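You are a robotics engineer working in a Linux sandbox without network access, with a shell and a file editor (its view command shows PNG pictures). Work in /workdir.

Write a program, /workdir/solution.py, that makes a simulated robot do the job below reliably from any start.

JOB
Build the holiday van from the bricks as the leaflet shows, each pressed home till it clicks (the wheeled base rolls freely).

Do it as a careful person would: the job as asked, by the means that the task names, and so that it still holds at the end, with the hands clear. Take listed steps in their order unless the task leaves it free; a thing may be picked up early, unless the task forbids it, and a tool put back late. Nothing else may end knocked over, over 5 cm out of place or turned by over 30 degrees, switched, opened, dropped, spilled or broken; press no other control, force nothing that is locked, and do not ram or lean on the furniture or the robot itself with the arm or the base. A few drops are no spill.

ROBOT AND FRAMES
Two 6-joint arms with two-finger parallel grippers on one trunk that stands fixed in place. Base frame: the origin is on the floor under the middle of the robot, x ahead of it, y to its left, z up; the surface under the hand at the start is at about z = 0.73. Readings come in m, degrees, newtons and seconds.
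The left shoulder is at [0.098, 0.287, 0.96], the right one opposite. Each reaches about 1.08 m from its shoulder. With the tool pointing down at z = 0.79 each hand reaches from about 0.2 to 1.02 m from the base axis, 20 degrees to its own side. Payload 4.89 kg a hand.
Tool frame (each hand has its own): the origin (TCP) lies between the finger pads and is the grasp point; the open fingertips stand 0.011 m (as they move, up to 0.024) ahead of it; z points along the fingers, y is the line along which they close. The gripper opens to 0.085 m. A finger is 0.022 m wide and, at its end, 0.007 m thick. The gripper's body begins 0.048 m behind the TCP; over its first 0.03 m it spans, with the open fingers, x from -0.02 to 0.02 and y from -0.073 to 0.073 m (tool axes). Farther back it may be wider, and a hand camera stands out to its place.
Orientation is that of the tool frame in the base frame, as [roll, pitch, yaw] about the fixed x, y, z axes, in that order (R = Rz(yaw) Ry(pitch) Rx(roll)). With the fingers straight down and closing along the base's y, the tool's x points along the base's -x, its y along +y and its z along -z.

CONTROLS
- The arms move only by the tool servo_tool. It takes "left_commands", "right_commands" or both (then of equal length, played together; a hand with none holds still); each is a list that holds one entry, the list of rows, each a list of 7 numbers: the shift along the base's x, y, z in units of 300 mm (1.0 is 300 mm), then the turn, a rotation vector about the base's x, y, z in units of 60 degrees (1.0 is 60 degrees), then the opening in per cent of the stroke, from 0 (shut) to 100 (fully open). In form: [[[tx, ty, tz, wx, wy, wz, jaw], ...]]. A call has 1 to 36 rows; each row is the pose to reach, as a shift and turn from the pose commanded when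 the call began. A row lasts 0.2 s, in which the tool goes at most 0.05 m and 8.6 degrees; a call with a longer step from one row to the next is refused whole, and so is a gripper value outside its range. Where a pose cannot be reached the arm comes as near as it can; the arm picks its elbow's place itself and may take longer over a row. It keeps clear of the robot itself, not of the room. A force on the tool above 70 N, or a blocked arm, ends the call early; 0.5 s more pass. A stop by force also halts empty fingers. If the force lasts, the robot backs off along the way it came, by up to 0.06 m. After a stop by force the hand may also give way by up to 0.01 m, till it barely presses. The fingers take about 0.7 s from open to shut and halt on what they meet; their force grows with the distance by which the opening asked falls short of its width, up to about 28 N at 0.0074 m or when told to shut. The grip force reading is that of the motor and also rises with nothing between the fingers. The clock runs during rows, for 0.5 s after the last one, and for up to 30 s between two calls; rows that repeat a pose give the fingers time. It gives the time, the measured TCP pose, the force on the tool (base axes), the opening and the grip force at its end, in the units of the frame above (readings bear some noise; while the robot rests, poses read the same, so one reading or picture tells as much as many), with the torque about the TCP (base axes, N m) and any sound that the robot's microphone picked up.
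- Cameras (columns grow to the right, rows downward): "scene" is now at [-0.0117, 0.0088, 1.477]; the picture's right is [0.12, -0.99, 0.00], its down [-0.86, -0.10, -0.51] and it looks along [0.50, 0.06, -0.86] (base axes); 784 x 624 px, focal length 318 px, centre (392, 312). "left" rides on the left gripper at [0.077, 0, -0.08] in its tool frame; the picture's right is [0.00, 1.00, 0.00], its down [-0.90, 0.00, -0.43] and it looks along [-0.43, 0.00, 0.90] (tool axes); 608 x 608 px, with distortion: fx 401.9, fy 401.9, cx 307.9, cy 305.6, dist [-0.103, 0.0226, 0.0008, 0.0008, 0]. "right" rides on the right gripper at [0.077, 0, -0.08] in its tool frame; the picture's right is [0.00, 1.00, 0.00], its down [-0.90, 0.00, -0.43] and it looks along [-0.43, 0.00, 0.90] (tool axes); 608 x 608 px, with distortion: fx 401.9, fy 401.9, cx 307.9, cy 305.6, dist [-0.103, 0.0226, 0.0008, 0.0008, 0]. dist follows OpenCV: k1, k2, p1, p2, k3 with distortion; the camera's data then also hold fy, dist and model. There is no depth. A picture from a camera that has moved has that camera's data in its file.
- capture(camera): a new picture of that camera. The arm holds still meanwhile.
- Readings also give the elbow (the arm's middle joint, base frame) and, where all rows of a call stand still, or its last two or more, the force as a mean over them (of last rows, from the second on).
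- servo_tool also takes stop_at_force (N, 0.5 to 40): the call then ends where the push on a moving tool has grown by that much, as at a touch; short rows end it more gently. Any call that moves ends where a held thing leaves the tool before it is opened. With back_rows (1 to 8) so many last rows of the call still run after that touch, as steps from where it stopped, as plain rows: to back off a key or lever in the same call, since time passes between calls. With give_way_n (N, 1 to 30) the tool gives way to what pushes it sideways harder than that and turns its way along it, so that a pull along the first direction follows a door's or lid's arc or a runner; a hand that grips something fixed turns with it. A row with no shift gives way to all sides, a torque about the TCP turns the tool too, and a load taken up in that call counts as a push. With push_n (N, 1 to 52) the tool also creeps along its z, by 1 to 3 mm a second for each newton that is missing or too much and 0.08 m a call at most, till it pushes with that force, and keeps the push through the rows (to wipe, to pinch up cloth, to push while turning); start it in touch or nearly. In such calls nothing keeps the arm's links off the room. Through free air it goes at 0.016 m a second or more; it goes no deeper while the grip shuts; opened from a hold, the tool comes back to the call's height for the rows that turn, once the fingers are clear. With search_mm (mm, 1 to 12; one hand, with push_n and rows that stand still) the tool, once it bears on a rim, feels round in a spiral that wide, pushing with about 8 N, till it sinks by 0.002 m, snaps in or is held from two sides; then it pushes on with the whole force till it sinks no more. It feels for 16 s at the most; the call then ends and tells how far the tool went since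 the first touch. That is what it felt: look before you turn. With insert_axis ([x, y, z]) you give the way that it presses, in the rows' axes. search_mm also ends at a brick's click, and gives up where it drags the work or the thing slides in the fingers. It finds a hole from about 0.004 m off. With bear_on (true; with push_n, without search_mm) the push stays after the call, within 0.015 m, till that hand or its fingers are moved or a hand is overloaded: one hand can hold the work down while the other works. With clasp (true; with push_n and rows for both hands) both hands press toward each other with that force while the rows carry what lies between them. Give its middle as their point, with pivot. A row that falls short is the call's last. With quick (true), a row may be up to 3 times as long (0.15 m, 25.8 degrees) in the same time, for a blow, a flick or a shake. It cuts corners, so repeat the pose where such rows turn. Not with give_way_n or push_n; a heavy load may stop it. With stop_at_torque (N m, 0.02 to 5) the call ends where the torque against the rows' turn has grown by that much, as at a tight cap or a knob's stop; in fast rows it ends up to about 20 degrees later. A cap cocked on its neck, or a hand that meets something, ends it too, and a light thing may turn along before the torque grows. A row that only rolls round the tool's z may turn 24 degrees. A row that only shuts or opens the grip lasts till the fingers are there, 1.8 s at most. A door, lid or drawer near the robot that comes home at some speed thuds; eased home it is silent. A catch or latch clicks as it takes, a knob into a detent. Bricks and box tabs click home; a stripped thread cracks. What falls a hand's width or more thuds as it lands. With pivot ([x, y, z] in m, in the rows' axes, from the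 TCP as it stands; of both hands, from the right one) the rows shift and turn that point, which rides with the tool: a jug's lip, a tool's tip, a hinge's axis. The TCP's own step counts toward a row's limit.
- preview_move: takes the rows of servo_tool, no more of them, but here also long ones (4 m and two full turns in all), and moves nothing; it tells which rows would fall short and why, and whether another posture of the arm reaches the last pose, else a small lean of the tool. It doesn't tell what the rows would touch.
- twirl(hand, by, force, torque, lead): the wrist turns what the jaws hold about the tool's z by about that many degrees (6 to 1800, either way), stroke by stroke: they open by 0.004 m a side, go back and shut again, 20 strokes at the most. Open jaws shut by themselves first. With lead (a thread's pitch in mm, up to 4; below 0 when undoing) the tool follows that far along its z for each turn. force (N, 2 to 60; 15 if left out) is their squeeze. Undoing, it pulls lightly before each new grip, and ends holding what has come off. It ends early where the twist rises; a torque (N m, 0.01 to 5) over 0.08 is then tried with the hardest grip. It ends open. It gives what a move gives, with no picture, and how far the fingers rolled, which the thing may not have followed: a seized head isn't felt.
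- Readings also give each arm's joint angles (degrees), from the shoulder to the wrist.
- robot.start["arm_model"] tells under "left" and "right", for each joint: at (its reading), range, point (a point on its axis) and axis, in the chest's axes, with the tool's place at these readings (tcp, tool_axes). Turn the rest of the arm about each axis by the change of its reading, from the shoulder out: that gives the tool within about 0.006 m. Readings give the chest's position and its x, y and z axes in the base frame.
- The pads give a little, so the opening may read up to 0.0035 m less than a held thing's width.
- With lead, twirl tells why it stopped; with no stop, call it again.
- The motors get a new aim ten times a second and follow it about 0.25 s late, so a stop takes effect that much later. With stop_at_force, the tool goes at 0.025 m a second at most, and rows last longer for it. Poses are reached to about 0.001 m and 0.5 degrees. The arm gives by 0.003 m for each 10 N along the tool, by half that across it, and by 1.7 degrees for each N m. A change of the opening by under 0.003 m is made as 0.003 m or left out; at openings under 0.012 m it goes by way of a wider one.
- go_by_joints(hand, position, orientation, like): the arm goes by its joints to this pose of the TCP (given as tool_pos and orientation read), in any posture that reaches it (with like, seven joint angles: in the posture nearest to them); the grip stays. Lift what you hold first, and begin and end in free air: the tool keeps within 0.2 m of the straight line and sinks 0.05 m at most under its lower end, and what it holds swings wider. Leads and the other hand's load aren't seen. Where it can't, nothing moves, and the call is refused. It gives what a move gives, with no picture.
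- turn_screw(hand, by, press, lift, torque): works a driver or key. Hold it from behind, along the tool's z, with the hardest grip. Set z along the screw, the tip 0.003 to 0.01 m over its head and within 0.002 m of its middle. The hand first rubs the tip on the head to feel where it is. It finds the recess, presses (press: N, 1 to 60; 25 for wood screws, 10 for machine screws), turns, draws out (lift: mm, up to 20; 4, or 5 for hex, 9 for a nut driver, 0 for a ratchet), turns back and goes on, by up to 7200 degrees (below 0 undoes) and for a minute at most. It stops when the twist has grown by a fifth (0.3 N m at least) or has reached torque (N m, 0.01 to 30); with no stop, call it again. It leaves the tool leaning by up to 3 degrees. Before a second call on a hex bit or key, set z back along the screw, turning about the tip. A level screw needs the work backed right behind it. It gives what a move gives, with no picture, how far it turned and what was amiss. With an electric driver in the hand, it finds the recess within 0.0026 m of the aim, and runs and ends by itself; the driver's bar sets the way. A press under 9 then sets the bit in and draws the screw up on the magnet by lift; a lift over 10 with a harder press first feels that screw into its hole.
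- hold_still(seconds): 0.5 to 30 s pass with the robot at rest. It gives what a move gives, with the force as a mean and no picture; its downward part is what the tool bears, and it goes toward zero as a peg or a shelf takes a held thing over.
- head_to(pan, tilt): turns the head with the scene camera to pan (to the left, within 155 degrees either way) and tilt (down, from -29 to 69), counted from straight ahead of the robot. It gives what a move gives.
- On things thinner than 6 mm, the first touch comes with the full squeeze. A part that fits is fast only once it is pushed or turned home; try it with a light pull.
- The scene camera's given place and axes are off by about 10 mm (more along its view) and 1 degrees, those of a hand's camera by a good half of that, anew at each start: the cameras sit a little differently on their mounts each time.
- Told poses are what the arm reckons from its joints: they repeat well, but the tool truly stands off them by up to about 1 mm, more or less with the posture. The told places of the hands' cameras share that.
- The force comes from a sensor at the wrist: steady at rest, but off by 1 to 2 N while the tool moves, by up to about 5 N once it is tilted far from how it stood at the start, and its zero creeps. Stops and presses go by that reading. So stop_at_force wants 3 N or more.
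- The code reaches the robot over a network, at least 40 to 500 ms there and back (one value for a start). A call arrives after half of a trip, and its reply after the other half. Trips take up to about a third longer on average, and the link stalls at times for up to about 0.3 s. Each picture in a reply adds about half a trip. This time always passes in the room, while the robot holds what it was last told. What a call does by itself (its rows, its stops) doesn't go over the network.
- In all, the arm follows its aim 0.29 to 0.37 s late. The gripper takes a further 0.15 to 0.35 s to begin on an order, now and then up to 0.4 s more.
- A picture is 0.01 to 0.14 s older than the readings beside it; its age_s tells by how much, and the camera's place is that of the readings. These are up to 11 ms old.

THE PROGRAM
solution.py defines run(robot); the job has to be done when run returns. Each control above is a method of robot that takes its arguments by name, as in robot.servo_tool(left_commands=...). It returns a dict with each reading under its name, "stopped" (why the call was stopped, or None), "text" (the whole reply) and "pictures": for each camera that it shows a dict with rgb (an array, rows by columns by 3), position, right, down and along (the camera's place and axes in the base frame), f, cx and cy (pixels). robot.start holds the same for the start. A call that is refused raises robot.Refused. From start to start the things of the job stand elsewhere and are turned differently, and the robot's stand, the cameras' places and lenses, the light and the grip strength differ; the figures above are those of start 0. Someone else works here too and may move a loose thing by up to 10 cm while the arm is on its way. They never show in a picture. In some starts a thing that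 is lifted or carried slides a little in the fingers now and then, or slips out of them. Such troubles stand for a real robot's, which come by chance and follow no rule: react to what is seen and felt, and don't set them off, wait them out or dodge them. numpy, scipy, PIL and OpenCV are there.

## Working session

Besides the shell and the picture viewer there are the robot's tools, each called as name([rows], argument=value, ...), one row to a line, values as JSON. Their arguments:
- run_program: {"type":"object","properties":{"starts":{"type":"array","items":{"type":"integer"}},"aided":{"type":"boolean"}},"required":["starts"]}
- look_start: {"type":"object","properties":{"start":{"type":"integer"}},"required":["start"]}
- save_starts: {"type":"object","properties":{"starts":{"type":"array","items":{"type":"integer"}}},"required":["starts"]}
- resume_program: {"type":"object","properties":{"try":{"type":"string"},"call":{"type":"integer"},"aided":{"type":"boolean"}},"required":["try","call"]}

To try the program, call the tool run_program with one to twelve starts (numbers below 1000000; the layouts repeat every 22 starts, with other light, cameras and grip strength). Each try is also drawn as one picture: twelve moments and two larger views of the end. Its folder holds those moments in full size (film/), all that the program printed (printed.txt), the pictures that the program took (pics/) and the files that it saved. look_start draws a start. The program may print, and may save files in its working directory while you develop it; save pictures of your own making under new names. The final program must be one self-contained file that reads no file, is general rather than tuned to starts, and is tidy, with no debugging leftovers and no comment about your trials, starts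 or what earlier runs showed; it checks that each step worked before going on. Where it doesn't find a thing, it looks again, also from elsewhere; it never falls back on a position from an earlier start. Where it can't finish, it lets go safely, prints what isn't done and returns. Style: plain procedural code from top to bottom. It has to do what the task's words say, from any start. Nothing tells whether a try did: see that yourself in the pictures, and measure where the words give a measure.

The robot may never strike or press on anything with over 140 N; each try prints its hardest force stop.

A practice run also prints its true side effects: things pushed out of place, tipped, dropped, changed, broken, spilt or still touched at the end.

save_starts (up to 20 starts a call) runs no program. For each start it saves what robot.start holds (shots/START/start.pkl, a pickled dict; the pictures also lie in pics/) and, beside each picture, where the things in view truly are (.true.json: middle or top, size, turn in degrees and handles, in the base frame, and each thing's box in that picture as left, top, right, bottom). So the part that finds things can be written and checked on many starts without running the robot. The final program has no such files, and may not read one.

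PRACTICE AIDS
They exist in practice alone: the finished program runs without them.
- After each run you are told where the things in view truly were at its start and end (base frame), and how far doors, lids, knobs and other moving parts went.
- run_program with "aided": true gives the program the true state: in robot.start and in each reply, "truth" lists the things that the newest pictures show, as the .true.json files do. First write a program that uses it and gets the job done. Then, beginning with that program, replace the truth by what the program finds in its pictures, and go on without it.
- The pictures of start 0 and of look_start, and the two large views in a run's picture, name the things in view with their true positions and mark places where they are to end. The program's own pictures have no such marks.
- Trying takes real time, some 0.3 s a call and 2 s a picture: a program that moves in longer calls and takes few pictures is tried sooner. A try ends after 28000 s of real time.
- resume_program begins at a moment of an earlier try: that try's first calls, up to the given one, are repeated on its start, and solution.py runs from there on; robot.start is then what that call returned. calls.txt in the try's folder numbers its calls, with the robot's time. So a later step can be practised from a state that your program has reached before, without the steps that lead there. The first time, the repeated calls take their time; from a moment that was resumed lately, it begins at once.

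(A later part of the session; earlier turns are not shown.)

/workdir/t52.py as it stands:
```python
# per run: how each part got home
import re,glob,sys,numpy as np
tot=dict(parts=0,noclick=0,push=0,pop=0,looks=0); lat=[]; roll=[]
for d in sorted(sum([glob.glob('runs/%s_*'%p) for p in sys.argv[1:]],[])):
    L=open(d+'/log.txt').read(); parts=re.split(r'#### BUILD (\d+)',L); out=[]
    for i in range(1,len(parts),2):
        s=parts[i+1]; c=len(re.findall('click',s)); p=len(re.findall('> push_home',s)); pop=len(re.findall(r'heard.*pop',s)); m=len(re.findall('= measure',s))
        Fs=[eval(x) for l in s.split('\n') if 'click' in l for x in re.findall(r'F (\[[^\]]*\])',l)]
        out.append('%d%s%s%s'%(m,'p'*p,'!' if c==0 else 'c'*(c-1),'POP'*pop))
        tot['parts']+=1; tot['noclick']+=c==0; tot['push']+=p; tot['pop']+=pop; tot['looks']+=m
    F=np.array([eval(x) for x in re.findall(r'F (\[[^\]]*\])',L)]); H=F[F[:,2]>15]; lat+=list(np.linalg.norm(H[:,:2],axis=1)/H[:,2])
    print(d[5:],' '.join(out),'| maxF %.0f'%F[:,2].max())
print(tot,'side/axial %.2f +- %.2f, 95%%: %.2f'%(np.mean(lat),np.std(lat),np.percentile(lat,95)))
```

run_program(starts=[192,186,220,221,222,223,224,225,226,227,228,229])

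```text
start 192: the program ran to its end; ended at 883 s after 476 calls; force stops 0; side effects: none; picture: runs/031_start192/film.png
truly, at the start (base frame, m): dark grey wheeled base middle [0.616, 0.122, 0.76], turned -90.0 degrees; blue two-by-four brick middle [0.524, -0.087, 0.754], turned -5.0 degrees; blue two-by-four brick middle [0.427, 0.365, 0.754], turned -36.0 degrees; blue two-by-four brick middle [0.563, 0.264, 0.754], turned -163.0 degrees; blue two-by-four sloped brick middle [0.541, -0.251, 0.754], turned 88.0 degrees; blue two-by-four brick middle [0.532, 0.425, 0.753], turned 102.0 degrees; white one-by-four window frame middle [0.489, 0.258, 0.763], turned -101.0 degrees; white one-by-three window frame middle [0.438, 0.015, 0.763], turned -71.0 degrees; white one-by-three window frame middle [0.454, 0.294, 0.763], turned -94.0 degrees; blue two-by-four brick middle [0.404, -0.378, 0.754], turned 111.0 degrees; white three-by-four building plate middle [0.39, 0.1, 0.747], turned 180.0 degrees; white three-by-four building plate middle [0.418, -0.203, 0.747], turned 51.0 degrees; red two-by-two brick middle [0.57, -0.362, 0.754], turned 116.0 degrees; yellow two-by-two brick middle [0.452, 0.124, 0.754], turned -85.0 degrees; green round brick middle [0.436, -0.067, 0.754], turned 80.0 degrees; toy wheel middle [0.656, 0.171, 0.756], turned to -0.0 degrees (shut 0.0, open 360.0)
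truly, at the end (base frame, m): dark grey wheeled base middle [0.615, 0.12, 0.76], turned -90.0 degrees; blue two-by-four brick middle [0.615, 0.168, 0.786], turned 0.0 degrees; blue two-by-four brick middle [0.615, 0.104, 0.786], turned -180.0 degrees; blue two-by-four brick middle [0.615, 0.136, 0.786], turned 0.0 degrees; blue two-by-four sloped brick middle [0.615, 0.072, 0.786], turned -90.0 degrees; blue two-by-four brick middle [0.615, 0.168, 0.805], turned -180.0 degrees; white one-by-four window frame middle [0.615, 0.096, 0.815], turned 180.0 degrees; white one-by-three window frame middle [0.591, 0.128, 0.815], turned -90.0 degrees; blue two-by-four brick middle [0.615, 0.168, 0.824], turned -180.0 degrees; white three-by-four building plate middle [0.615, 0.16, 0.837], turned -180.0 degrees; white three-by-four building plate middle [0.615, 0.112, 0.837], turned 0.0 degrees; red two-by-two brick middle [0.615, 0.168, 0.85], turned -180.0 degrees; yellow two-by-two brick middle [0.615, 0.136, 0.85], turned 0.0 degrees; green round brick middle [0.615, 0.104, 0.85], turned -90.0 degrees
truly, parts that move: toy wheel turns from 0 (shut) to 360 (open) degrees: -0 at the start, -3.9 to 26 on the way, 15.5 at the end
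The van is built.
built 14 real 1602 s, 460 calls, cpu 114 s, 336 MB

start 186: the program ran to its end; ended at 1008 s after 595 calls; force stops 0; side effects: none; picture: runs/031_start186/film.png
truly, at the start (base frame, m): dark grey wheeled base middle [0.666, 0.072, 0.76], turned -90.0 degrees; blue two-by-four brick middle [0.631, -0.291, 0.754], turned 42.0 degrees; blue two-by-four brick middle [0.558, 0.26, 0.754], turned -81.0 degrees; blue two-by-four brick middle [0.5, 0.226, 0.754], turned -97.0 degrees; blue two-by-four sloped brick middle [0.468, -0.025, 0.754], turned 72.0 degrees; blue two-by-four brick middle [0.621, 0.348, 0.754], turned -176.0 degrees; white one-by-four window frame middle [0.44, 0.05, 0.763], turned 44.0 degrees; white one-by-three window frame middle [0.443, 0.39, 0.758], turned -99.0 degrees; white one-by-three window frame middle [0.511, 0.321, 0.763], turned -102.0 degrees; blue two-by-four brick middle [0.49, -0.237, 0.754], turned -27.0 degrees; white three-by-four building plate middle [0.564, 0.136, 0.747], turned -88.0 degrees; white three-by-four building plate middle [0.456, -0.113, 0.747], turned 178.0 degrees; red two-by-two brick middle [0.551, -0.307, 0.754], turned -39.0 degrees; yellow two-by-two brick middle [0.491, 0.149, 0.754], turned -142.0 degrees; green round brick middle [0.625, -0.133, 0.754], turned -15.0 degrees; toy wheel middle [0.626, 0.122, 0.756], turned to -0.0 degrees (shut 0.0, open 360.0)
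truly, at the end (base frame, m): dark grey wheeled base middle [0.668, 0.087, 0.76], turned -89.0 degrees; blue two-by-four brick middle [0.668, 0.135, 0.824], turned -179.0 degrees; blue two-by-four brick middle [0.668, 0.103, 0.786], turned 1.0 degrees; blue two-by-four brick middle [0.668, 0.135, 0.786], turned 1.0 degrees; blue two-by-four sloped brick middle [0.669, 0.039, 0.786], turned -89.0 degrees; blue two-by-four brick middle [0.668, 0.071, 0.786], turned 1.0 degrees; white one-by-four window frame middle [0.669, 0.063, 0.814], turned 1.0 degrees; white one-by-three window frame middle [0.644, 0.095, 0.815], turned -89.0 degrees; white one-by-three window frame middle [0.692, 0.096, 0.815], turned -89.0 degrees; blue two-by-four brick middle [0.668, 0.135, 0.805], turned 1.0 degrees; white three-by-four building plate middle [0.668, 0.127, 0.837], turned 1.0 degrees; white three-by-four building plate middle [0.668, 0.079, 0.837], turned 1.0 degrees; red two-by-two brick middle [0.668, 0.135, 0.85], turned 91.0 degrees; yellow two-by-two brick middle [0.668, 0.103, 0.85], turned -89.0 degrees; green round brick middle [0.668, 0.071, 0.85], turned -89.0 degrees
truly, parts that move: toy wheel turns from 0 (shut) to 360 (open) degrees: -0 at the start, -35.8 to 60.8 on the way, -34.3 at the end
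The green isn't on yet: it doesn't go onto its studs.
The van is built.
built 14 real 1936 s, 580 calls, cpu 167 s, 344 MB

start 220: the program ran to its end; ended at 1114 s after 509 calls; force stops 1, the hardest at 70 N; side effects: none; picture: runs/031_start220/film.png
truly, at the start (base frame, m): dark grey wheeled base middle [0.509, 0.111, 0.76], turned -92.0 degrees; blue two-by-four brick middle [0.324, 0.065, 0.754], turned -156.0 degrees; blue two-by-four brick middle [0.417, 0.311, 0.754], turned -177.0 degrees; blue two-by-four brick middle [0.371, 0.44, 0.746], turned 178.0 degrees; blue two-by-four sloped brick middle [0.462, -0.316, 0.754], turned -3.0 degrees; blue two-by-four brick middle [0.487, 0.397, 0.754], turned -71.0 degrees; white one-by-four window frame middle [0.327, 0.269, 0.763], turned 53.0 degrees; white one-by-three window frame middle [0.286, 0.364, 0.763], turned -167.0 degrees; white one-by-three window frame middle [0.314, 0.13, 0.763], turned -3.0 degrees; blue two-by-four brick middle [0.398, -0.172, 0.754], turned 44.0 degrees; white three-by-four building plate middle [0.286, -0.025, 0.747], turned -85.0 degrees; white three-by-four building plate middle [0.481, -0.239, 0.747], turned 159.0 degrees; red two-by-two brick middle [0.312, -0.227, 0.754], turned 103.0 degrees; yellow two-by-two brick middle [0.438, 0.218, 0.754], turned 42.0 degrees; green round brick middle [0.309, -0.361, 0.754], turned 147.0 degrees; toy wheel middle [0.548, 0.061, 0.756], turned to -0.0 degrees (shut 0.0, open 360.0)
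truly, at the end (base frame, m): dark grey wheeled base middle [0.511, 0.117, 0.76], turned -91.0 degrees; blue two-by-four brick middle [0.511, 0.133, 0.786], turned -1.0 degrees; blue two-by-four brick middle [0.512, 0.165, 0.786], turned -1.0 degrees; blue two-by-four brick middle [0.512, 0.165, 0.824], turned -1.0 degrees; blue two-by-four sloped brick middle [0.51, 0.069, 0.786], turned -91.0 degrees; blue two-by-four brick middle [0.51, 0.101, 0.786], turned 179.0 degrees; white one-by-four window frame middle [0.51, 0.094, 0.815], turned -1.0 degrees; white one-by-three window frame middle [0.487, 0.126, 0.814], turned -91.0 degrees; blue two-by-four brick middle [0.512, 0.165, 0.805], turned 179.0 degrees; white three-by-four building plate middle [0.51, 0.11, 0.837], turned 179.0 degrees; white three-by-four building plate middle [0.511, 0.157, 0.837], turned 179.0 degrees; red two-by-two brick middle [0.512, 0.165, 0.85], turned -91.0 degrees; yellow two-by-two brick middle [0.511, 0.133, 0.85], turned 178.0 degrees; green round brick middle [0.51, 0.102, 0.85], turned 89.0 degrees; toy wheel middle [0.472, 0.167, 0.756], turned to -33.4 degrees (shut 0.0, open 360.0)
truly, parts that move: toy wheel turns from 0 (shut) to 360 (open) degrees: -0 at the start, -33.4 to 3.4 on the way, -33.4 at the end
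The van is built.
built 14 real 1772 s, 489 calls, cpu 290 s, 408 MB

start 221: the program ran to its end; ended at 1030 s after 500 calls; force stops 0; side effects: none; picture: runs/031_start221/film.png
truly, at the start (base frame, m): dark grey wheeled base middle [0.668, 0.135, 0.76], turned 88.0 degrees; blue two-by-four brick middle [0.621, -0.304, 0.754], turned -133.0 degrees; blue two-by-four brick middle [0.599, 0.345, 0.746], turned -178.0 degrees; blue two-by-four brick middle [0.419, 0.165, 0.749], turned 109.0 degrees; blue two-by-four sloped brick middle [0.482, -0.311, 0.754], turned 135.0 degrees; blue two-by-four brick middle [0.582, 0.254, 0.754], turned -37.0 degrees; white one-by-four window frame middle [0.501, -0.089, 0.763], turned -81.0 degrees; white one-by-three window frame middle [0.45, 0.319, 0.763], turned -60.0 degrees; white one-by-three window frame middle [0.467, 0.255, 0.763], turned -151.0 degrees; blue two-by-four brick middle [0.441, 0.001, 0.754], turned -126.0 degrees; white three-by-four building plate middle [0.564, 0.086, 0.747], turned -88.0 degrees; white three-by-four building plate middle [0.638, -0.217, 0.747], turned 38.0 degrees; red two-by-two brick middle [0.476, -0.409, 0.754], turned 55.0 degrees; yellow two-by-two brick middle [0.569, 0.155, 0.754], turned -21.0 degrees; green round brick middle [0.608, -0.429, 0.754], turned -159.0 degrees; toy wheel middle [0.629, 0.185, 0.756], turned to -0.0 degrees (shut 0.0, open 360.0)
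truly, at the end (base frame, m): dark grey wheeled base middle [0.661, 0.141, 0.76], turned 86.0 degrees; blue two-by-four brick middle [0.665, 0.189, 0.805], turned -4.0 degrees; blue two-by-four brick middle [0.665, 0.189, 0.824], turned -4.0 degrees; blue two-by-four brick middle [0.66, 0.125, 0.786], turned -4.0 degrees; blue two-by-four sloped brick middle [0.658, 0.093, 0.786], turned -94.0 degrees; blue two-by-four brick middle [0.662, 0.157, 0.786], turned -4.0 degrees; white one-by-four window frame middle [0.66, 0.117, 0.815], turned -4.0 degrees; white one-by-three window frame middle [0.638, 0.151, 0.815], turned -94.0 degrees; blue two-by-four brick middle [0.665, 0.189, 0.786], turned -4.0 degrees; white three-by-four building plate middle [0.664, 0.181, 0.837], turned -4.0 degrees; white three-by-four building plate middle [0.661, 0.133, 0.837], turned -4.0 degrees; red two-by-two brick middle [0.665, 0.189, 0.85], turned 176.0 degrees; yellow two-by-two brick middle [0.662, 0.157, 0.85], turned 86.0 degrees; green round brick middle [0.66, 0.125, 0.85], turned -4.0 degrees
truly, parts that move: toy wheel turns from 0 (shut) to 360 (open) degrees: -0 at the start, -14.8 to 30.8 on the way, 30.8 at the end
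The van is built.
built 14 real 1675 s, 484 calls, cpu 112 s, 338 MB

start 222: the program ran to its end; ended at 901 s after 461 calls; force stops 0; side effects: none; picture: runs/031_start222/film.png
truly, at the start (base frame, m): dark grey wheeled base middle [0.653, 0.21, 0.76], turned -46.0 degrees; blue two-by-four brick middle [0.58, -0.076, 0.742], turned -45.0 degrees; blue two-by-four brick middle [0.418, 0.291, 0.754], turned 135.0 degrees; blue two-by-four brick middle [0.521, 0.256, 0.754], turned -95.0 degrees; blue two-by-four sloped brick middle [0.965, -0.2, 0.752], turned 24.0 degrees; blue two-by-four brick middle [0.478, 0.328, 0.754], turned -155.0 degrees; white one-by-four window frame middle [0.383, 0.201, 0.763], turned -117.0 degrees; white one-by-three window frame middle [0.497, 0.188, 0.763], turned -77.0 degrees; white one-by-three window frame middle [0.477, 0.072, 0.763], turned 29.0 degrees; blue two-by-four brick middle [0.857, -0.085, 0.754], turned 87.0 degrees; white three-by-four building plate middle [0.555, 0.035, 0.747], turned 29.0 degrees; white three-by-four building plate middle [0.66, -0.114, 0.747], turned 94.0 degrees; red two-by-two brick middle [0.895, -0.271, 0.75], turned -91.0 degrees; yellow two-by-two brick middle [0.426, 0.389, 0.754], turned 168.0 degrees; green round brick middle [0.829, -0.19, 0.754], turned 16.0 degrees; toy wheel middle [0.647, 0.273, 0.756], turned to -0.0 degrees (shut 0.0, open 360.0)
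truly, at the end (base frame, m): dark grey wheeled base middle [0.653, 0.219, 0.76], turned -42.0 degrees; blue two-by-four brick middle [0.617, 0.251, 0.805], turned 48.0 degrees; blue two-by-four brick middle [0.617, 0.251, 0.786], turned -132.0 degrees; blue two-by-four brick middle [0.665, 0.208, 0.786], turned -132.0 degrees; blue two-by-four sloped brick middle [0.688, 0.186, 0.786], turned -42.0 degrees; blue two-by-four brick middle [0.641, 0.229, 0.786], turned 48.0 degrees; white one-by-four window frame middle [0.671, 0.203, 0.814], turned -132.0 degrees; white one-by-three window frame middle [0.631, 0.206, 0.815], turned -42.0 degrees; blue two-by-four brick middle [0.617, 0.251, 0.824], turned -132.0 degrees; white three-by-four building plate middle [0.623, 0.246, 0.837], turned 48.0 degrees; white three-by-four building plate middle [0.659, 0.213, 0.837], turned -132.0 degrees; red two-by-two brick middle [0.617, 0.251, 0.85], turned 48.0 degrees; yellow two-by-two brick middle [0.641, 0.229, 0.85], turned -42.0 degrees; green round brick middle [0.665, 0.208, 0.85], turned -132.0 degrees
truly, parts that move: toy wheel turns from 0 (shut) to 360 (open) degrees: -0 at the start, -48.6 to 21 on the way, -7.6 at the end
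The van is built.
built 14 real 1609 s, 441 calls, cpu 153 s, 339 MB

start 223: the program ran to its end; ended at 1024 s after 476 calls; force stops 0; side effects: none; picture: runs/031_start223/film.png
truly, at the start (base frame, m): dark grey wheeled base middle [0.667, 0.204, 0.76], turned -45.0 degrees; blue two-by-four brick middle [0.821, 0.008, 0.754], turned -44.0 degrees; blue two-by-four brick middle [0.431, 0.283, 0.754], turned 136.0 degrees; blue two-by-four brick middle [0.511, 0.064, 0.754], turned -11.0 degrees; blue two-by-four sloped brick middle [0.759, -0.022, 0.754], turned 166.0 degrees; blue two-by-four brick middle [0.291, 0.264, 0.747], turned -126.0 degrees; white one-by-four window frame middle [0.383, 0.234, 0.763], turned 3.0 degrees; white one-by-three window frame middle [0.378, 0.32, 0.763], turned -112.0 degrees; white one-by-three window frame middle [0.541, 0.163, 0.763], turned 79.0 degrees; blue two-by-four brick middle [0.913, -0.12, 0.754], turned 144.0 degrees; white three-by-four building plate middle [0.576, -0.005, 0.747], turned 12.0 degrees; white three-by-four building plate middle [0.776, -0.226, 0.747], turned 96.0 degrees; red two-by-two brick middle [0.929, -0.263, 0.748], turned -134.0 degrees; yellow two-by-two brick middle [0.447, 0.339, 0.754], turned -4.0 degrees; green round brick middle [0.826, -0.294, 0.748], turned -21.0 degrees; toy wheel middle [0.661, 0.267, 0.756], turned to -0.0 degrees (shut 0.0, open 360.0)
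truly, at the end (base frame, m): dark grey wheeled base middle [0.663, 0.216, 0.76], turned -46.0 degrees; blue two-by-four brick middle [0.674, 0.205, 0.786], turned 44.0 degrees; blue two-by-four brick middle [0.629, 0.251, 0.786], turned -136.0 degrees; blue two-by-four brick middle [0.652, 0.228, 0.786], turned 44.0 degrees; blue two-by-four sloped brick middle [0.696, 0.182, 0.786], turned -46.0 degrees; blue two-by-four brick middle [0.629, 0.251, 0.824], turned -136.0 degrees; white one-by-four window frame middle [0.68, 0.199, 0.814], turned 44.0 degrees; white one-by-three window frame middle [0.64, 0.206, 0.815], turned -46.0 degrees; blue two-by-four brick middle [0.629, 0.251, 0.805], turned -136.0 degrees; white three-by-four building plate middle [0.635, 0.245, 0.837], turned 44.0 degrees; white three-by-four building plate middle [0.668, 0.211, 0.837], turned 44.0 degrees; red two-by-two brick middle [0.629, 0.251, 0.85], turned 44.0 degrees; yellow two-by-two brick middle [0.652, 0.228, 0.85], turned 134.0 degrees; green round brick middle [0.674, 0.205, 0.85], turned -136.0 degrees
truly, parts that move: toy wheel turns from 0 (shut) to 360 (open) degrees: -0 at the start, -64.6 to 32 on the way, -43.4 at the end
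The van is built.
built 14 real 1754 s, 456 calls, cpu 125 s, 343 MB

start 224: the program ran to its end; ended at 895 s after 417 calls; force stops 0; side effects: none; picture: runs/031_start224/film.png
truly, at the start (base frame, m): dark grey wheeled base middle [0.516, 0.122, 0.76], turned -90.0 degrees; blue two-by-four brick middle [0.339, 0.158, 0.754], turned 1.0 degrees; blue two-by-four brick middle [0.368, 0.426, 0.752], turned -64.0 degrees; blue two-by-four brick middle [0.491, 0.228, 0.754], turned 12.0 degrees; blue two-by-four sloped brick middle [0.446, -0.324, 0.754], turned -21.0 degrees; blue two-by-four brick middle [0.317, 0.253, 0.754], turned -8.0 degrees; white one-by-four window frame middle [0.321, 0.334, 0.763], turned 97.0 degrees; white one-by-three window frame middle [0.273, 0.392, 0.76], turned -178.0 degrees; white one-by-three window frame middle [0.269, -0.03, 0.759], turned 170.0 degrees; blue two-by-four brick middle [0.384, -0.239, 0.754], turned -113.0 degrees; white three-by-four building plate middle [0.404, 0.263, 0.747], turned 96.0 degrees; white three-by-four building plate middle [0.338, 0.041, 0.747], turned 62.0 degrees; red two-by-two brick middle [0.459, -0.13, 0.754], turned 11.0 degrees; yellow two-by-two brick middle [0.441, 0.415, 0.754], turned 74.0 degrees; green round brick middle [0.475, -0.247, 0.754], turned -6.0 degrees; toy wheel middle [0.555, 0.073, 0.756], turned to -0.0 degrees (shut 0.0, open 360.0)
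truly, at the end (base frame, m): dark grey wheeled base middle [0.508, 0.124, 0.76], turned -92.0 degrees; blue two-by-four brick middle [0.509, 0.172, 0.786], turned -2.0 degrees; blue two-by-four brick middle [0.509, 0.172, 0.824], turned -2.0 degrees; blue two-by-four brick middle [0.508, 0.14, 0.786], turned 178.0 degrees; blue two-by-four sloped brick middle [0.506, 0.076, 0.786], turned -92.0 degrees; blue two-by-four brick middle [0.507, 0.108, 0.786], turned 178.0 degrees; white one-by-four window frame middle [0.507, 0.1, 0.815], turned -2.0 degrees; white one-by-three window frame middle [0.484, 0.133, 0.815], turned -91.0 degrees; blue two-by-four brick middle [0.509, 0.172, 0.805], turned -2.0 degrees; white three-by-four building plate middle [0.509, 0.164, 0.837], turned 178.0 degrees; white three-by-four building plate middle [0.508, 0.116, 0.837], turned 179.0 degrees; red two-by-two brick middle [0.509, 0.172, 0.85], turned 88.0 degrees; yellow two-by-two brick middle [0.508, 0.14, 0.85], turned -92.0 degrees; green round brick middle [0.507, 0.108, 0.85], turned 178.0 degrees; toy wheel middle [0.469, 0.174, 0.756], turned to -0.8 degrees (shut 0.0, open 360.0)
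truly, parts that move: toy wheel turns from 0 (shut) to 360 (open) degrees: -0 at the start, -30.7 to 15.2 on the way, -0.8 at the end
The van is built.
built 14 real 1535 s, 399 calls, cpu 136 s, 342 MB

start 225: the program ran to its end; ended at 767 s after 423 calls; force stops 0; side effects: none; picture: runs/031_start225/film.png
truly, at the start (base frame, m): dark grey wheeled base middle [0.656, 0.125, 0.76], turned -91.0 degrees; blue two-by-four brick middle [0.606, -0.275, 0.754], turned 170.0 degrees; blue two-by-four brick middle [0.548, 0.349, 0.754], turned 90.0 degrees; blue two-by-four brick middle [0.433, 0.09, 0.754], turned 123.0 degrees; blue two-by-four sloped brick middle [0.488, -0.08, 0.754], turned -4.0 degrees; blue two-by-four brick middle [0.626, 0.392, 0.754], turned 142.0 degrees; white one-by-four window frame middle [0.479, 0.244, 0.763], turned -166.0 degrees; white one-by-three window frame middle [0.447, 0.387, 0.763], turned -61.0 degrees; white one-by-three window frame middle [0.449, 0.009, 0.763], turned 146.0 degrees; blue two-by-four brick middle [0.603, -0.091, 0.754], turned 58.0 degrees; white three-by-four building plate middle [0.478, 0.167, 0.747], turned -172.0 degrees; white three-by-four building plate middle [0.465, -0.328, 0.747], turned -113.0 degrees; red two-by-two brick middle [0.608, -0.211, 0.754], turned -54.0 degrees; yellow two-by-two brick middle [0.547, 0.27, 0.754], turned 90.0 degrees; green round brick middle [0.58, -0.349, 0.754], turned 62.0 degrees; toy wheel middle [0.617, 0.175, 0.756], turned to -0.0 degrees (shut 0.0, open 360.0)
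truly, at the end (base frame, m): dark grey wheeled base middle [0.654, 0.126, 0.76], turned -84.0 degrees; blue two-by-four brick middle [0.649, 0.174, 0.824], turned -174.0 degrees; blue two-by-four brick middle [0.656, 0.11, 0.786], turned 6.0 degrees; blue two-by-four brick middle [0.649, 0.174, 0.786], turned -174.0 degrees; blue two-by-four sloped brick middle [0.659, 0.079, 0.786], turned -84.0 degrees; blue two-by-four brick middle [0.649, 0.174, 0.805], turned 6.0 degrees; white one-by-four window frame middle [0.657, 0.102, 0.814], turned -174.0 degrees; white one-by-three window frame middle [0.63, 0.132, 0.815], turned -84.0 degrees; white one-by-three window frame middle [0.677, 0.137, 0.815], turned -84.0 degrees; blue two-by-four brick middle [0.653, 0.142, 0.786], turned -174.0 degrees; white three-by-four building plate middle [0.65, 0.166, 0.837], turned 6.0 degrees; white three-by-four building plate middle [0.655, 0.118, 0.837], turned -174.0 degrees; red two-by-two brick middle [0.649, 0.174, 0.85], turned 6.0 degrees; yellow two-by-two brick middle [0.653, 0.142, 0.85], turned -174.0 degrees; green round brick middle [0.656, 0.11, 0.85], turned -84.0 degrees
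truly, parts that move: toy wheel turns from 0 (shut) to 360 (open) degrees: -0 at the start, -26.3 to 12.7 on the way, 8.7 at the end
The van is built.
built 14 real 1432 s, 409 calls, cpu 121 s, 340 MB

start 226: the program ran to its end; ended at 804 s after 433 calls; force stops 0; side effects: none; picture: runs/031_start226/film.png
truly, at the start (base frame, m): dark grey wheeled base middle [0.566, 0.072, 0.76], turned -90.0 degrees; blue two-by-four brick middle [0.5, -0.267, 0.754], turned 137.0 degrees; blue two-by-four brick middle [0.478, 0.33, 0.754], turned 117.0 degrees; blue two-by-four brick middle [0.484, 0.234, 0.754], turned -6.0 degrees; blue two-by-four sloped brick middle [0.536, -0.354, 0.754], turned -80.0 degrees; blue two-by-four brick middle [0.538, 0.298, 0.754], turned 87.0 degrees; white one-by-four window frame middle [0.409, 0.329, 0.763], turned 92.0 degrees; white one-by-three window frame middle [0.338, 0.306, 0.763], turned -179.0 degrees; white one-by-three window frame middle [0.398, 0.025, 0.763], turned -129.0 degrees; blue two-by-four brick middle [0.404, -0.445, 0.748], turned -178.0 degrees; white three-by-four building plate middle [0.464, 0.136, 0.747], turned -88.0 degrees; white three-by-four building plate middle [0.349, -0.232, 0.747], turned 43.0 degrees; red two-by-two brick middle [0.338, -0.056, 0.754], turned 129.0 degrees; yellow two-by-two brick middle [0.336, 0.145, 0.754], turned -97.0 degrees; green round brick middle [0.392, -0.336, 0.754], turned -2.0 degrees; toy wheel middle [0.606, 0.121, 0.756], turned to -0.0 degrees (shut 0.0, open 360.0)
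truly, at the end (base frame, m): dark grey wheeled base middle [0.556, 0.077, 0.76], turned -94.0 degrees; blue two-by-four brick middle [0.56, 0.124, 0.805], turned 176.0 degrees; blue two-by-four brick middle [0.555, 0.061, 0.786], turned -4.0 degrees; blue two-by-four brick middle [0.558, 0.092, 0.786], turned -4.0 degrees; blue two-by-four sloped brick middle [0.553, 0.029, 0.786], turned -94.0 degrees; blue two-by-four brick middle [0.56, 0.124, 0.786], turned 176.0 degrees; white one-by-four window frame middle [0.554, 0.053, 0.815], turned -4.0 degrees; white one-by-three window frame middle [0.533, 0.086, 0.815], turned -94.0 degrees; white one-by-three window frame middle [0.581, 0.083, 0.815], turned -94.0 degrees; blue two-by-four brick middle [0.56, 0.124, 0.824], turned 176.0 degrees; white three-by-four building plate middle [0.559, 0.116, 0.837], turned -4.0 degrees; white three-by-four building plate middle [0.556, 0.069, 0.837], turned -4.0 degrees; red two-by-two brick middle [0.56, 0.124, 0.85], turned 176.0 degrees; yellow two-by-two brick middle [0.558, 0.093, 0.85], turned -4.0 degrees; green round brick middle [0.555, 0.06, 0.85], turned 176.0 degrees
truly, parts that move: toy wheel turns from 0 (shut) to 360 (open) degrees: -0 at the start, -18.3 to 10.4 on the way, -1.7 at the end
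The van is built.
built 14 real 1449 s, 417 calls, cpu 100 s, 333 MB

start 227: the program ran to its end; ended at 998 s after 514 calls; force stops 0; side effects: none; picture: runs/031_start227/film.png
truly, at the start (base frame, m): dark grey wheeled base middle [0.667, 0.199, 0.76], turned -45.0 degrees; blue two-by-four brick middle [0.824, -0.033, 0.754], turned -141.0 degrees; blue two-by-four brick middle [0.379, 0.309, 0.754], turned 49.0 degrees; blue two-by-four brick middle [0.551, 0.257, 0.754], turned 147.0 degrees; blue two-by-four sloped brick middle [0.632, -0.06, 0.754], turned 98.0 degrees; blue two-by-four brick middle [0.452, 0.369, 0.754], turned 131.0 degrees; white one-by-four window frame middle [0.506, 0.092, 0.763], turned 174.0 degrees; white one-by-three window frame middle [0.362, 0.2, 0.763], turned 174.0 degrees; white one-by-three window frame middle [0.463, 0.286, 0.763], turned -15.0 degrees; blue two-by-four brick middle [0.925, -0.144, 0.754], turned 80.0 degrees; white three-by-four building plate middle [0.55, 0.171, 0.747], turned -43.0 degrees; white three-by-four building plate middle [0.711, -0.151, 0.747], turned -83.0 degrees; red two-by-two brick middle [0.96, -0.24, 0.749], turned 93.0 degrees; yellow two-by-two brick middle [0.579, 0.023, 0.754], turned -39.0 degrees; green round brick middle [0.73, 0.004, 0.754], turned 45.0 degrees; van leaflet middle [0.894, 0.356, 0.863], turned -54.0 degrees
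truly, at the end (base frame, m): dark grey wheeled base middle [0.666, 0.193, 0.76], turned -44.0 degrees; blue two-by-four brick middle [0.678, 0.181, 0.786], turned 46.0 degrees; blue two-by-four brick middle [0.632, 0.226, 0.805], turned -134.0 degrees; blue two-by-four brick middle [0.655, 0.204, 0.786], turned 46.0 degrees; blue two-by-four sloped brick middle [0.701, 0.159, 0.786], turned -44.0 degrees; blue two-by-four brick middle [0.632, 0.226, 0.786], turned 46.0 degrees; white one-by-four window frame middle [0.683, 0.176, 0.815], turned 46.0 degrees; white one-by-three window frame middle [0.644, 0.181, 0.815], turned 136.0 degrees; white one-by-three window frame middle [0.677, 0.215, 0.815], turned -44.0 degrees; blue two-by-four brick middle [0.632, 0.226, 0.824], turned -134.0 degrees; white three-by-four building plate middle [0.638, 0.22, 0.837], turned 46.0 degrees; white three-by-four building plate middle [0.672, 0.187, 0.837], turned -134.0 degrees; red two-by-two brick middle [0.632, 0.226, 0.85], turned -134.0 degrees; yellow two-by-two brick middle [0.655, 0.204, 0.85], turned 136.0 degrees; green round brick middle [0.678, 0.181, 0.85], turned -134.0 degrees
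truly, parts that move: toy wheel turns from 0 (shut) to 360 (open) degrees: -0 at the start, -48.5 to 67.7 on the way, 5.3 at the end
The van is built.
built 14 real 1811 s, 498 calls, cpu 136 s, 343 MB

start 228: the program ran to its end; ended at 950 s after 479 calls; force stops 0; side effects: none; picture: runs/031_start228/film.png
truly, at the start (base frame, m): dark grey wheeled base middle [0.561, 0.081, 0.76], turned -91.0 degrees; blue two-by-four brick middle [0.371, -0.082, 0.754], turned 21.0 degrees; blue two-by-four brick middle [0.327, 0.311, 0.753], turned -36.0 degrees; blue two-by-four brick middle [0.537, 0.28, 0.754], turned -33.0 degrees; blue two-by-four sloped brick middle [0.511, -0.368, 0.754], turned 71.0 degrees; blue two-by-four brick middle [0.521, 0.361, 0.754], turned -162.0 degrees; white one-by-four window frame middle [0.319, 0.231, 0.76], turned 149.0 degrees; white one-by-three window frame middle [0.394, 0.353, 0.763], turned 72.0 degrees; white one-by-three window frame middle [0.318, -0.002, 0.76], turned -14.0 degrees; blue two-by-four brick middle [0.34, -0.352, 0.754], turned -157.0 degrees; white three-by-four building plate middle [0.459, 0.146, 0.747], turned -89.0 degrees; white three-by-four building plate middle [0.38, -0.203, 0.747], turned -45.0 degrees; red two-by-two brick middle [0.537, -0.115, 0.754], turned 56.0 degrees; yellow two-by-two brick middle [0.441, 0.289, 0.754], turned 39.0 degrees; green round brick middle [0.505, -0.263, 0.754], turned -43.0 degrees; toy wheel middle [0.601, 0.13, 0.756], turned to -0.0 degrees (shut 0.0, open 360.0)
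truly, at the end (base frame, m): dark grey wheeled base middle [0.56, 0.084, 0.76], turned -92.0 degrees; blue two-by-four brick middle [0.561, 0.132, 0.786], turned 178.0 degrees; blue two-by-four brick middle [0.561, 0.132, 0.824], turned -2.0 degrees; blue two-by-four brick middle [0.56, 0.1, 0.786], turned -2.0 degrees; blue two-by-four sloped brick middle [0.558, 0.036, 0.786], turned -92.0 degrees; blue two-by-four brick middle [0.559, 0.068, 0.786], turned 178.0 degrees; white one-by-four window frame middle [0.559, 0.06, 0.814], turned 178.0 degrees; white one-by-three window frame middle [0.584, 0.091, 0.814], turned 88.0 degrees; white one-by-three window frame middle [0.536, 0.092, 0.814], turned -92.0 degrees; blue two-by-four brick middle [0.561, 0.132, 0.805], turned -2.0 degrees; white three-by-four building plate middle [0.561, 0.124, 0.837], turned -2.0 degrees; white three-by-four building plate middle [0.559, 0.076, 0.837], turned 178.0 degrees; red two-by-two brick middle [0.561, 0.132, 0.85], turned 178.0 degrees; yellow two-by-two brick middle [0.56, 0.1, 0.85], turned 88.0 degrees; green round brick middle [0.559, 0.068, 0.85], turned 178.0 degrees
truly, parts that move: toy wheel turns from 0 (shut) to 360 (open) degrees: -0 at the start, -18.6 to 11.1 on the way, -12.6 at the end
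The brick isn't on yet: it sits askew in the fingers.
The plate slipped out of the fingers.
The van is built.
built 14 real 1647 s, 459 calls, cpu 143 s, 345 MB

start 229: the program ran to its end; ended at 774 s after 418 calls; force stops 0; side effects: none; picture: runs/031_start229/film.png
truly, at the start (base frame, m): dark grey wheeled base middle [0.566, 0.122, 0.76], turned -90.0 degrees; blue two-by-four brick middle [0.535, -0.086, 0.754], turned 28.0 degrees; blue two-by-four brick middle [0.317, 0.145, 0.747], turned -86.0 degrees; blue two-by-four brick middle [0.533, 0.253, 0.754], turned 93.0 degrees; blue two-by-four sloped brick middle [0.392, -0.133, 0.754], turned 97.0 degrees; blue two-by-four brick middle [0.538, 0.348, 0.754], turned 87.0 degrees; white one-by-four window frame middle [0.428, 0.339, 0.763], turned 170.0 degrees; white one-by-three window frame middle [0.358, 0.408, 0.763], turned -119.0 degrees; white one-by-three window frame middle [0.401, 0.155, 0.763], turned 112.0 degrees; blue two-by-four brick middle [0.345, -0.21, 0.754], turned -8.0 degrees; white three-by-four building plate middle [0.464, 0.186, 0.747], turned -88.0 degrees; white three-by-four building plate middle [0.342, -0.006, 0.747], turned 126.0 degrees; red two-by-two brick middle [0.426, -0.347, 0.754], turned -75.0 degrees; yellow two-by-two brick middle [0.474, 0.39, 0.754], turned -99.0 degrees; green round brick middle [0.436, -0.226, 0.754], turned -93.0 degrees; toy wheel middle [0.606, 0.171, 0.756], turned to -0.0 degrees (shut 0.0, open 360.0)
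truly, at the end (base frame, m): dark grey wheeled base middle [0.571, 0.127, 0.76], turned -90.0 degrees; blue two-by-four brick middle [0.571, 0.175, 0.786], turned -180.0 degrees; blue two-by-four brick middle [0.571, 0.175, 0.824], turned 0.0 degrees; blue two-by-four brick middle [0.571, 0.143, 0.786], turned -180.0 degrees; blue two-by-four sloped brick middle [0.571, 0.079, 0.786], turned -90.0 degrees; blue two-by-four brick middle [0.571, 0.111, 0.786], turned 0.0 degrees; white one-by-four window frame middle [0.571, 0.103, 0.814], turned 0.0 degrees; white one-by-three window frame middle [0.547, 0.135, 0.815], turned -90.0 degrees; blue two-by-four brick middle [0.571, 0.175, 0.805], turned 0.0 degrees; white three-by-four building plate middle [0.571, 0.167, 0.837], turned 0.0 degrees; white three-by-four building plate middle [0.571, 0.119, 0.837], turned 0.0 degrees; red two-by-two brick middle [0.571, 0.175, 0.85], turned 0.0 degrees; yellow two-by-two brick middle [0.571, 0.143, 0.85], turned 90.0 degrees; green round brick middle [0.571, 0.111, 0.85], turned 90.0 degrees
truly, parts that move: toy wheel turns from 0 (shut) to 360 (open) degrees: -0 at the start, -25.4 to 8.7 on the way, 7.6 at the end
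The van is built.
built 14 real 1427 s, 402 calls, cpu 128 s, 339 MB
```

```bash
cd /workdir; python t52.py 031; n=$(grep -n "STOP" runs/031_start220/log.txt | grep -v stop_at_force | head -1 | cut -d: -f1); grep -n STOP runs/031_start220/log.txt | grep -v stop_at_force | cut -c1-260; sed -n "$((n-16)),$((n+12))p" runs/031_start220/log.txt | cut -c6-190
```

```text
031_start186 4 4 4 4 6ppp! 4 3 4 3 7p 5 3 3 53p | maxF 54
031_start192 4 3 8ppp! 4 3 4 3 3 9p 5p 6p 3 2 3 | maxF 55
031_start220 4 3 3 4 3 6 3 3 4 6p 6p 2 3 3 | maxF 32
031_start221 4 4 3 4 3 5 4 3 4 6pppPOP 5p 4p 2p 3p | maxF 54
031_start222 3 4 4 4 3 3 3 3 5 10p 6p 3 2 3 | maxF 45
031_start223 5 4 3 3 5p 4 3 4 5 9p 6p 2 3 3 | maxF 36
031_start224 4 4 6 3 3 4 3 3 4 6p 5 3 4 4 | maxF 35
031_start225 3 4 4 4 2 4 3 3 3 9p 6p 11p 4 3 | maxF 36
031_start226 4 4 4 4 6 3 5 3 4 6p 5p 4 3 2 | maxF 33
031_start227 4 4 4 3 4 11ppp! 7 3 4 6p 5 2 2 3 | maxF 54
031_start228 4 3 5 6p 3 5 5 3 3 7p 6p 3 3 3 | maxF 39
031_start229 4 3 4 3 3 4 4 3 5 6p 6p 3 3 2 | maxF 36
{'parts': 168, 'noclick': 3, 'push': 40, 'pop': 1, 'looks': 739} side/axial 0.05 +- 0.04, 95%: 0.12
687:1233 340   . r 6  [510.7 154.1 865.8 y-91.3 t178.9] [ 1.96  1.99 17.78] F [0.1, 0.4, 2.4] w0.0 t694 heard: click STOP stopped in row 6 (right hand): the force on the tool passed its limit at 70 N (the readings are from after the stop); the commanded pose i
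331    look right view83
331    = see_held True [-0.0 0.1 14.0 y-0.0 t176.1]
331     = track_van True van[510.3 115.7 742.3 y-91.5 t0.0] s0.47/0.71 r0
331    = track_van True van[510.3 115.7 742.3 y-91.5 t0.0] s0.47/0.71 r0
331   = measure None [0.2 0.0 1.5 y0.2 t4.2]
332   . r 7  [511.5 155.8 847.3 y-91.3 t179.4] [0.1 0.4 0. ] F [-0.8, 0.7, 2.2] w63.6 t679 
333  . r 1  [511.5 155.8 847.3 y-91.3 t179.4] [0.1 0.4 0. ] F [0.3, 0.5, 0.3] w76.0 t681 
334  . r 4  [511.3 155.5 902.5 y-91.3 t179.4] [0.19 0.08 0.2 ] F [0.5, 0.4, -0.1] w76.0 t682 
335   look right view84
335   = track_van True van[510.4 116.2 742.8 y-91.5 t0.0] s0.55/0.67 r0
335  = check_seat [0.4 0.0 1.3 y0.1 t4.1] 
335  > push_home (right, plate, [-40.0 0.0 89.5 y0.0 t0.0])
336   . r 1  [511.3 155.5 902.3 y-91.3 t179.4] [ 0.12  0.05 -0.08] F [0.5, 0.3, -0.3] w0.0 t685 
337   . r 9 {'stop_at_force': 6} [511.9 153.7 872.8 y-91.3 t179.7] [ 0.44 -0.1   0.33] F [0.3, 0.9, 0.2] w0.0 t688 
338   . r 8  [510.7 153.8 867.7 y-91.3 t179.5] [-0.11  0.76  3.93] F [-0.8, 0.6, 8.5] w0.0 t690 
339   . r 8  [511.0 154.4 867.2 y-91.3 t179.1] [ 1.32  2.   13.1 ] F [-1.4, 0.7, 25.8] w0.0 t693 
340   . r 6  [510.7 154.1 865.8 y-91.3 t178.9] [ 1.96  1.99 17.78] F [0.1, 0.4, 2.4] w0.0 t694 heard: click STOP stopped in row 6 (right hand): the force on the tool passed its limit at
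341   . r 5  [511.7 154.0 901.4 y-91.3 t180.0] [ 0.24  0.2  -0.57] F [0.6, 0.6, -0.1] w0.0 t696 
342   . r 1  [511.7 154.0 901.3 y-91.5 t180.0] [ 0.15  0.12 -0.44] F [0.0, 0.2, -0.3] w69.9 t698 
342  < push_home True 
342  #### BUILD 10 plate
342  > fetch (plate, [8.0 0.0 89.5 y0.0 t0.0])
342   > survey (1)
343    . r 18  [399.9 -319.7 1119.8 y-179.9 t179.9] [-0.1  0.3 -0.2] F [0.6, 1.2, 0.1] w69.9 t702 
344    . l 7  [483.4 317.9 1031.7 y178.6 t179.9] [-0.44 -0.42 -0.3 ] F [0.6, 0.6, -0.1] w75.7 t705 
345    look left view85
346    . l 8  [478.9 108.0 1031.9 y178.6 t179.9] [ 0.06 -0.38 -0.1 ] F [0.3, 1.1, -0.7] w75.7 t707 
347    look left view86
348    . l 12  [399.9 419.8 1119.7 y180.0 t179.9] [-0.1 -0.2 -0.3] F [0.9, 0.0, -0.8] w75.7 t711 
```

```bash
cd /workdir && ls && cat mk.sh && wc -l src/*.py && ls runs | tail -30
```

```text
S.pkl
__pycache__
cal_028_start192.pkl
comp.pkl
devlib.py
devtail.py
ed.py
ends.png
endviews.py
exp1.py
exp2.py
expcount
f192.png
f192b.png
f192c.png
fix.pkl
inject.py
keep
leaf_all.png
lg.sh
mids.png
midviews.py
mk.sh
mkexp.py
mkres.py
mon.txt
mont.py
o.png
o1.txt
o2.txt
pics
presses.pkl
rt4.sh
runs
shots
slips176.png
solution.py
src
st.py
start0
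t1.py
t10.py
t11.py
t12.py
t13.py
t14.py
t2.py
t20.py
t21.py
t22.py
t23.py
t24.py
t25.py
t26.py
t27.py
t28.py
t29.py
t3.py
t30.py
t31.py
t32.py
t33.py
t34.py
t35.py
t36.py
t37.py
t38.py
t39.py
t4.py
t40.py
t41.py
t42.py
t43.py
t44.py
t45.py
t46.py
t47.py
t48.py
t49.py
t5.py
t50.py
t51.py
t52.py
t6.py
t7.py
t8.py
t9.py
vis.py
x1.py
x2.py
#!/bin/bash
# mk.sh [limit] : dev build ; mk.sh final : clean build
cd /workdir; cat src/[a-z]_*.py > solution.py
if [ "$1" != final ]; then cat devtail.py >> solution.py; echo "_LIMIT = ${1:-99}" >> solution.py; fi
python3 -m py_compile solution.py && wc -l solution.py
  341 src/a_geom.py
  158 src/b_vision.py
  370 src/c_detect.py
  247 src/d_motion.py
  231 src/e_plan.py
  656 src/f_task.py
 2003 total
027_start184
027_start185
027_start186
027_start187
028_start188
028_start189
028_start190
028_start191
028_start192
028_start193
028_start194
028_start195
028_start196
028_start197
028_start200
028_start205
029_start192
030_start192
031_start186
031_start192
031_start220
031_start221
031_start222
031_start223
031_start224
031_start225
031_start226
031_start227
031_start228
031_start229
```

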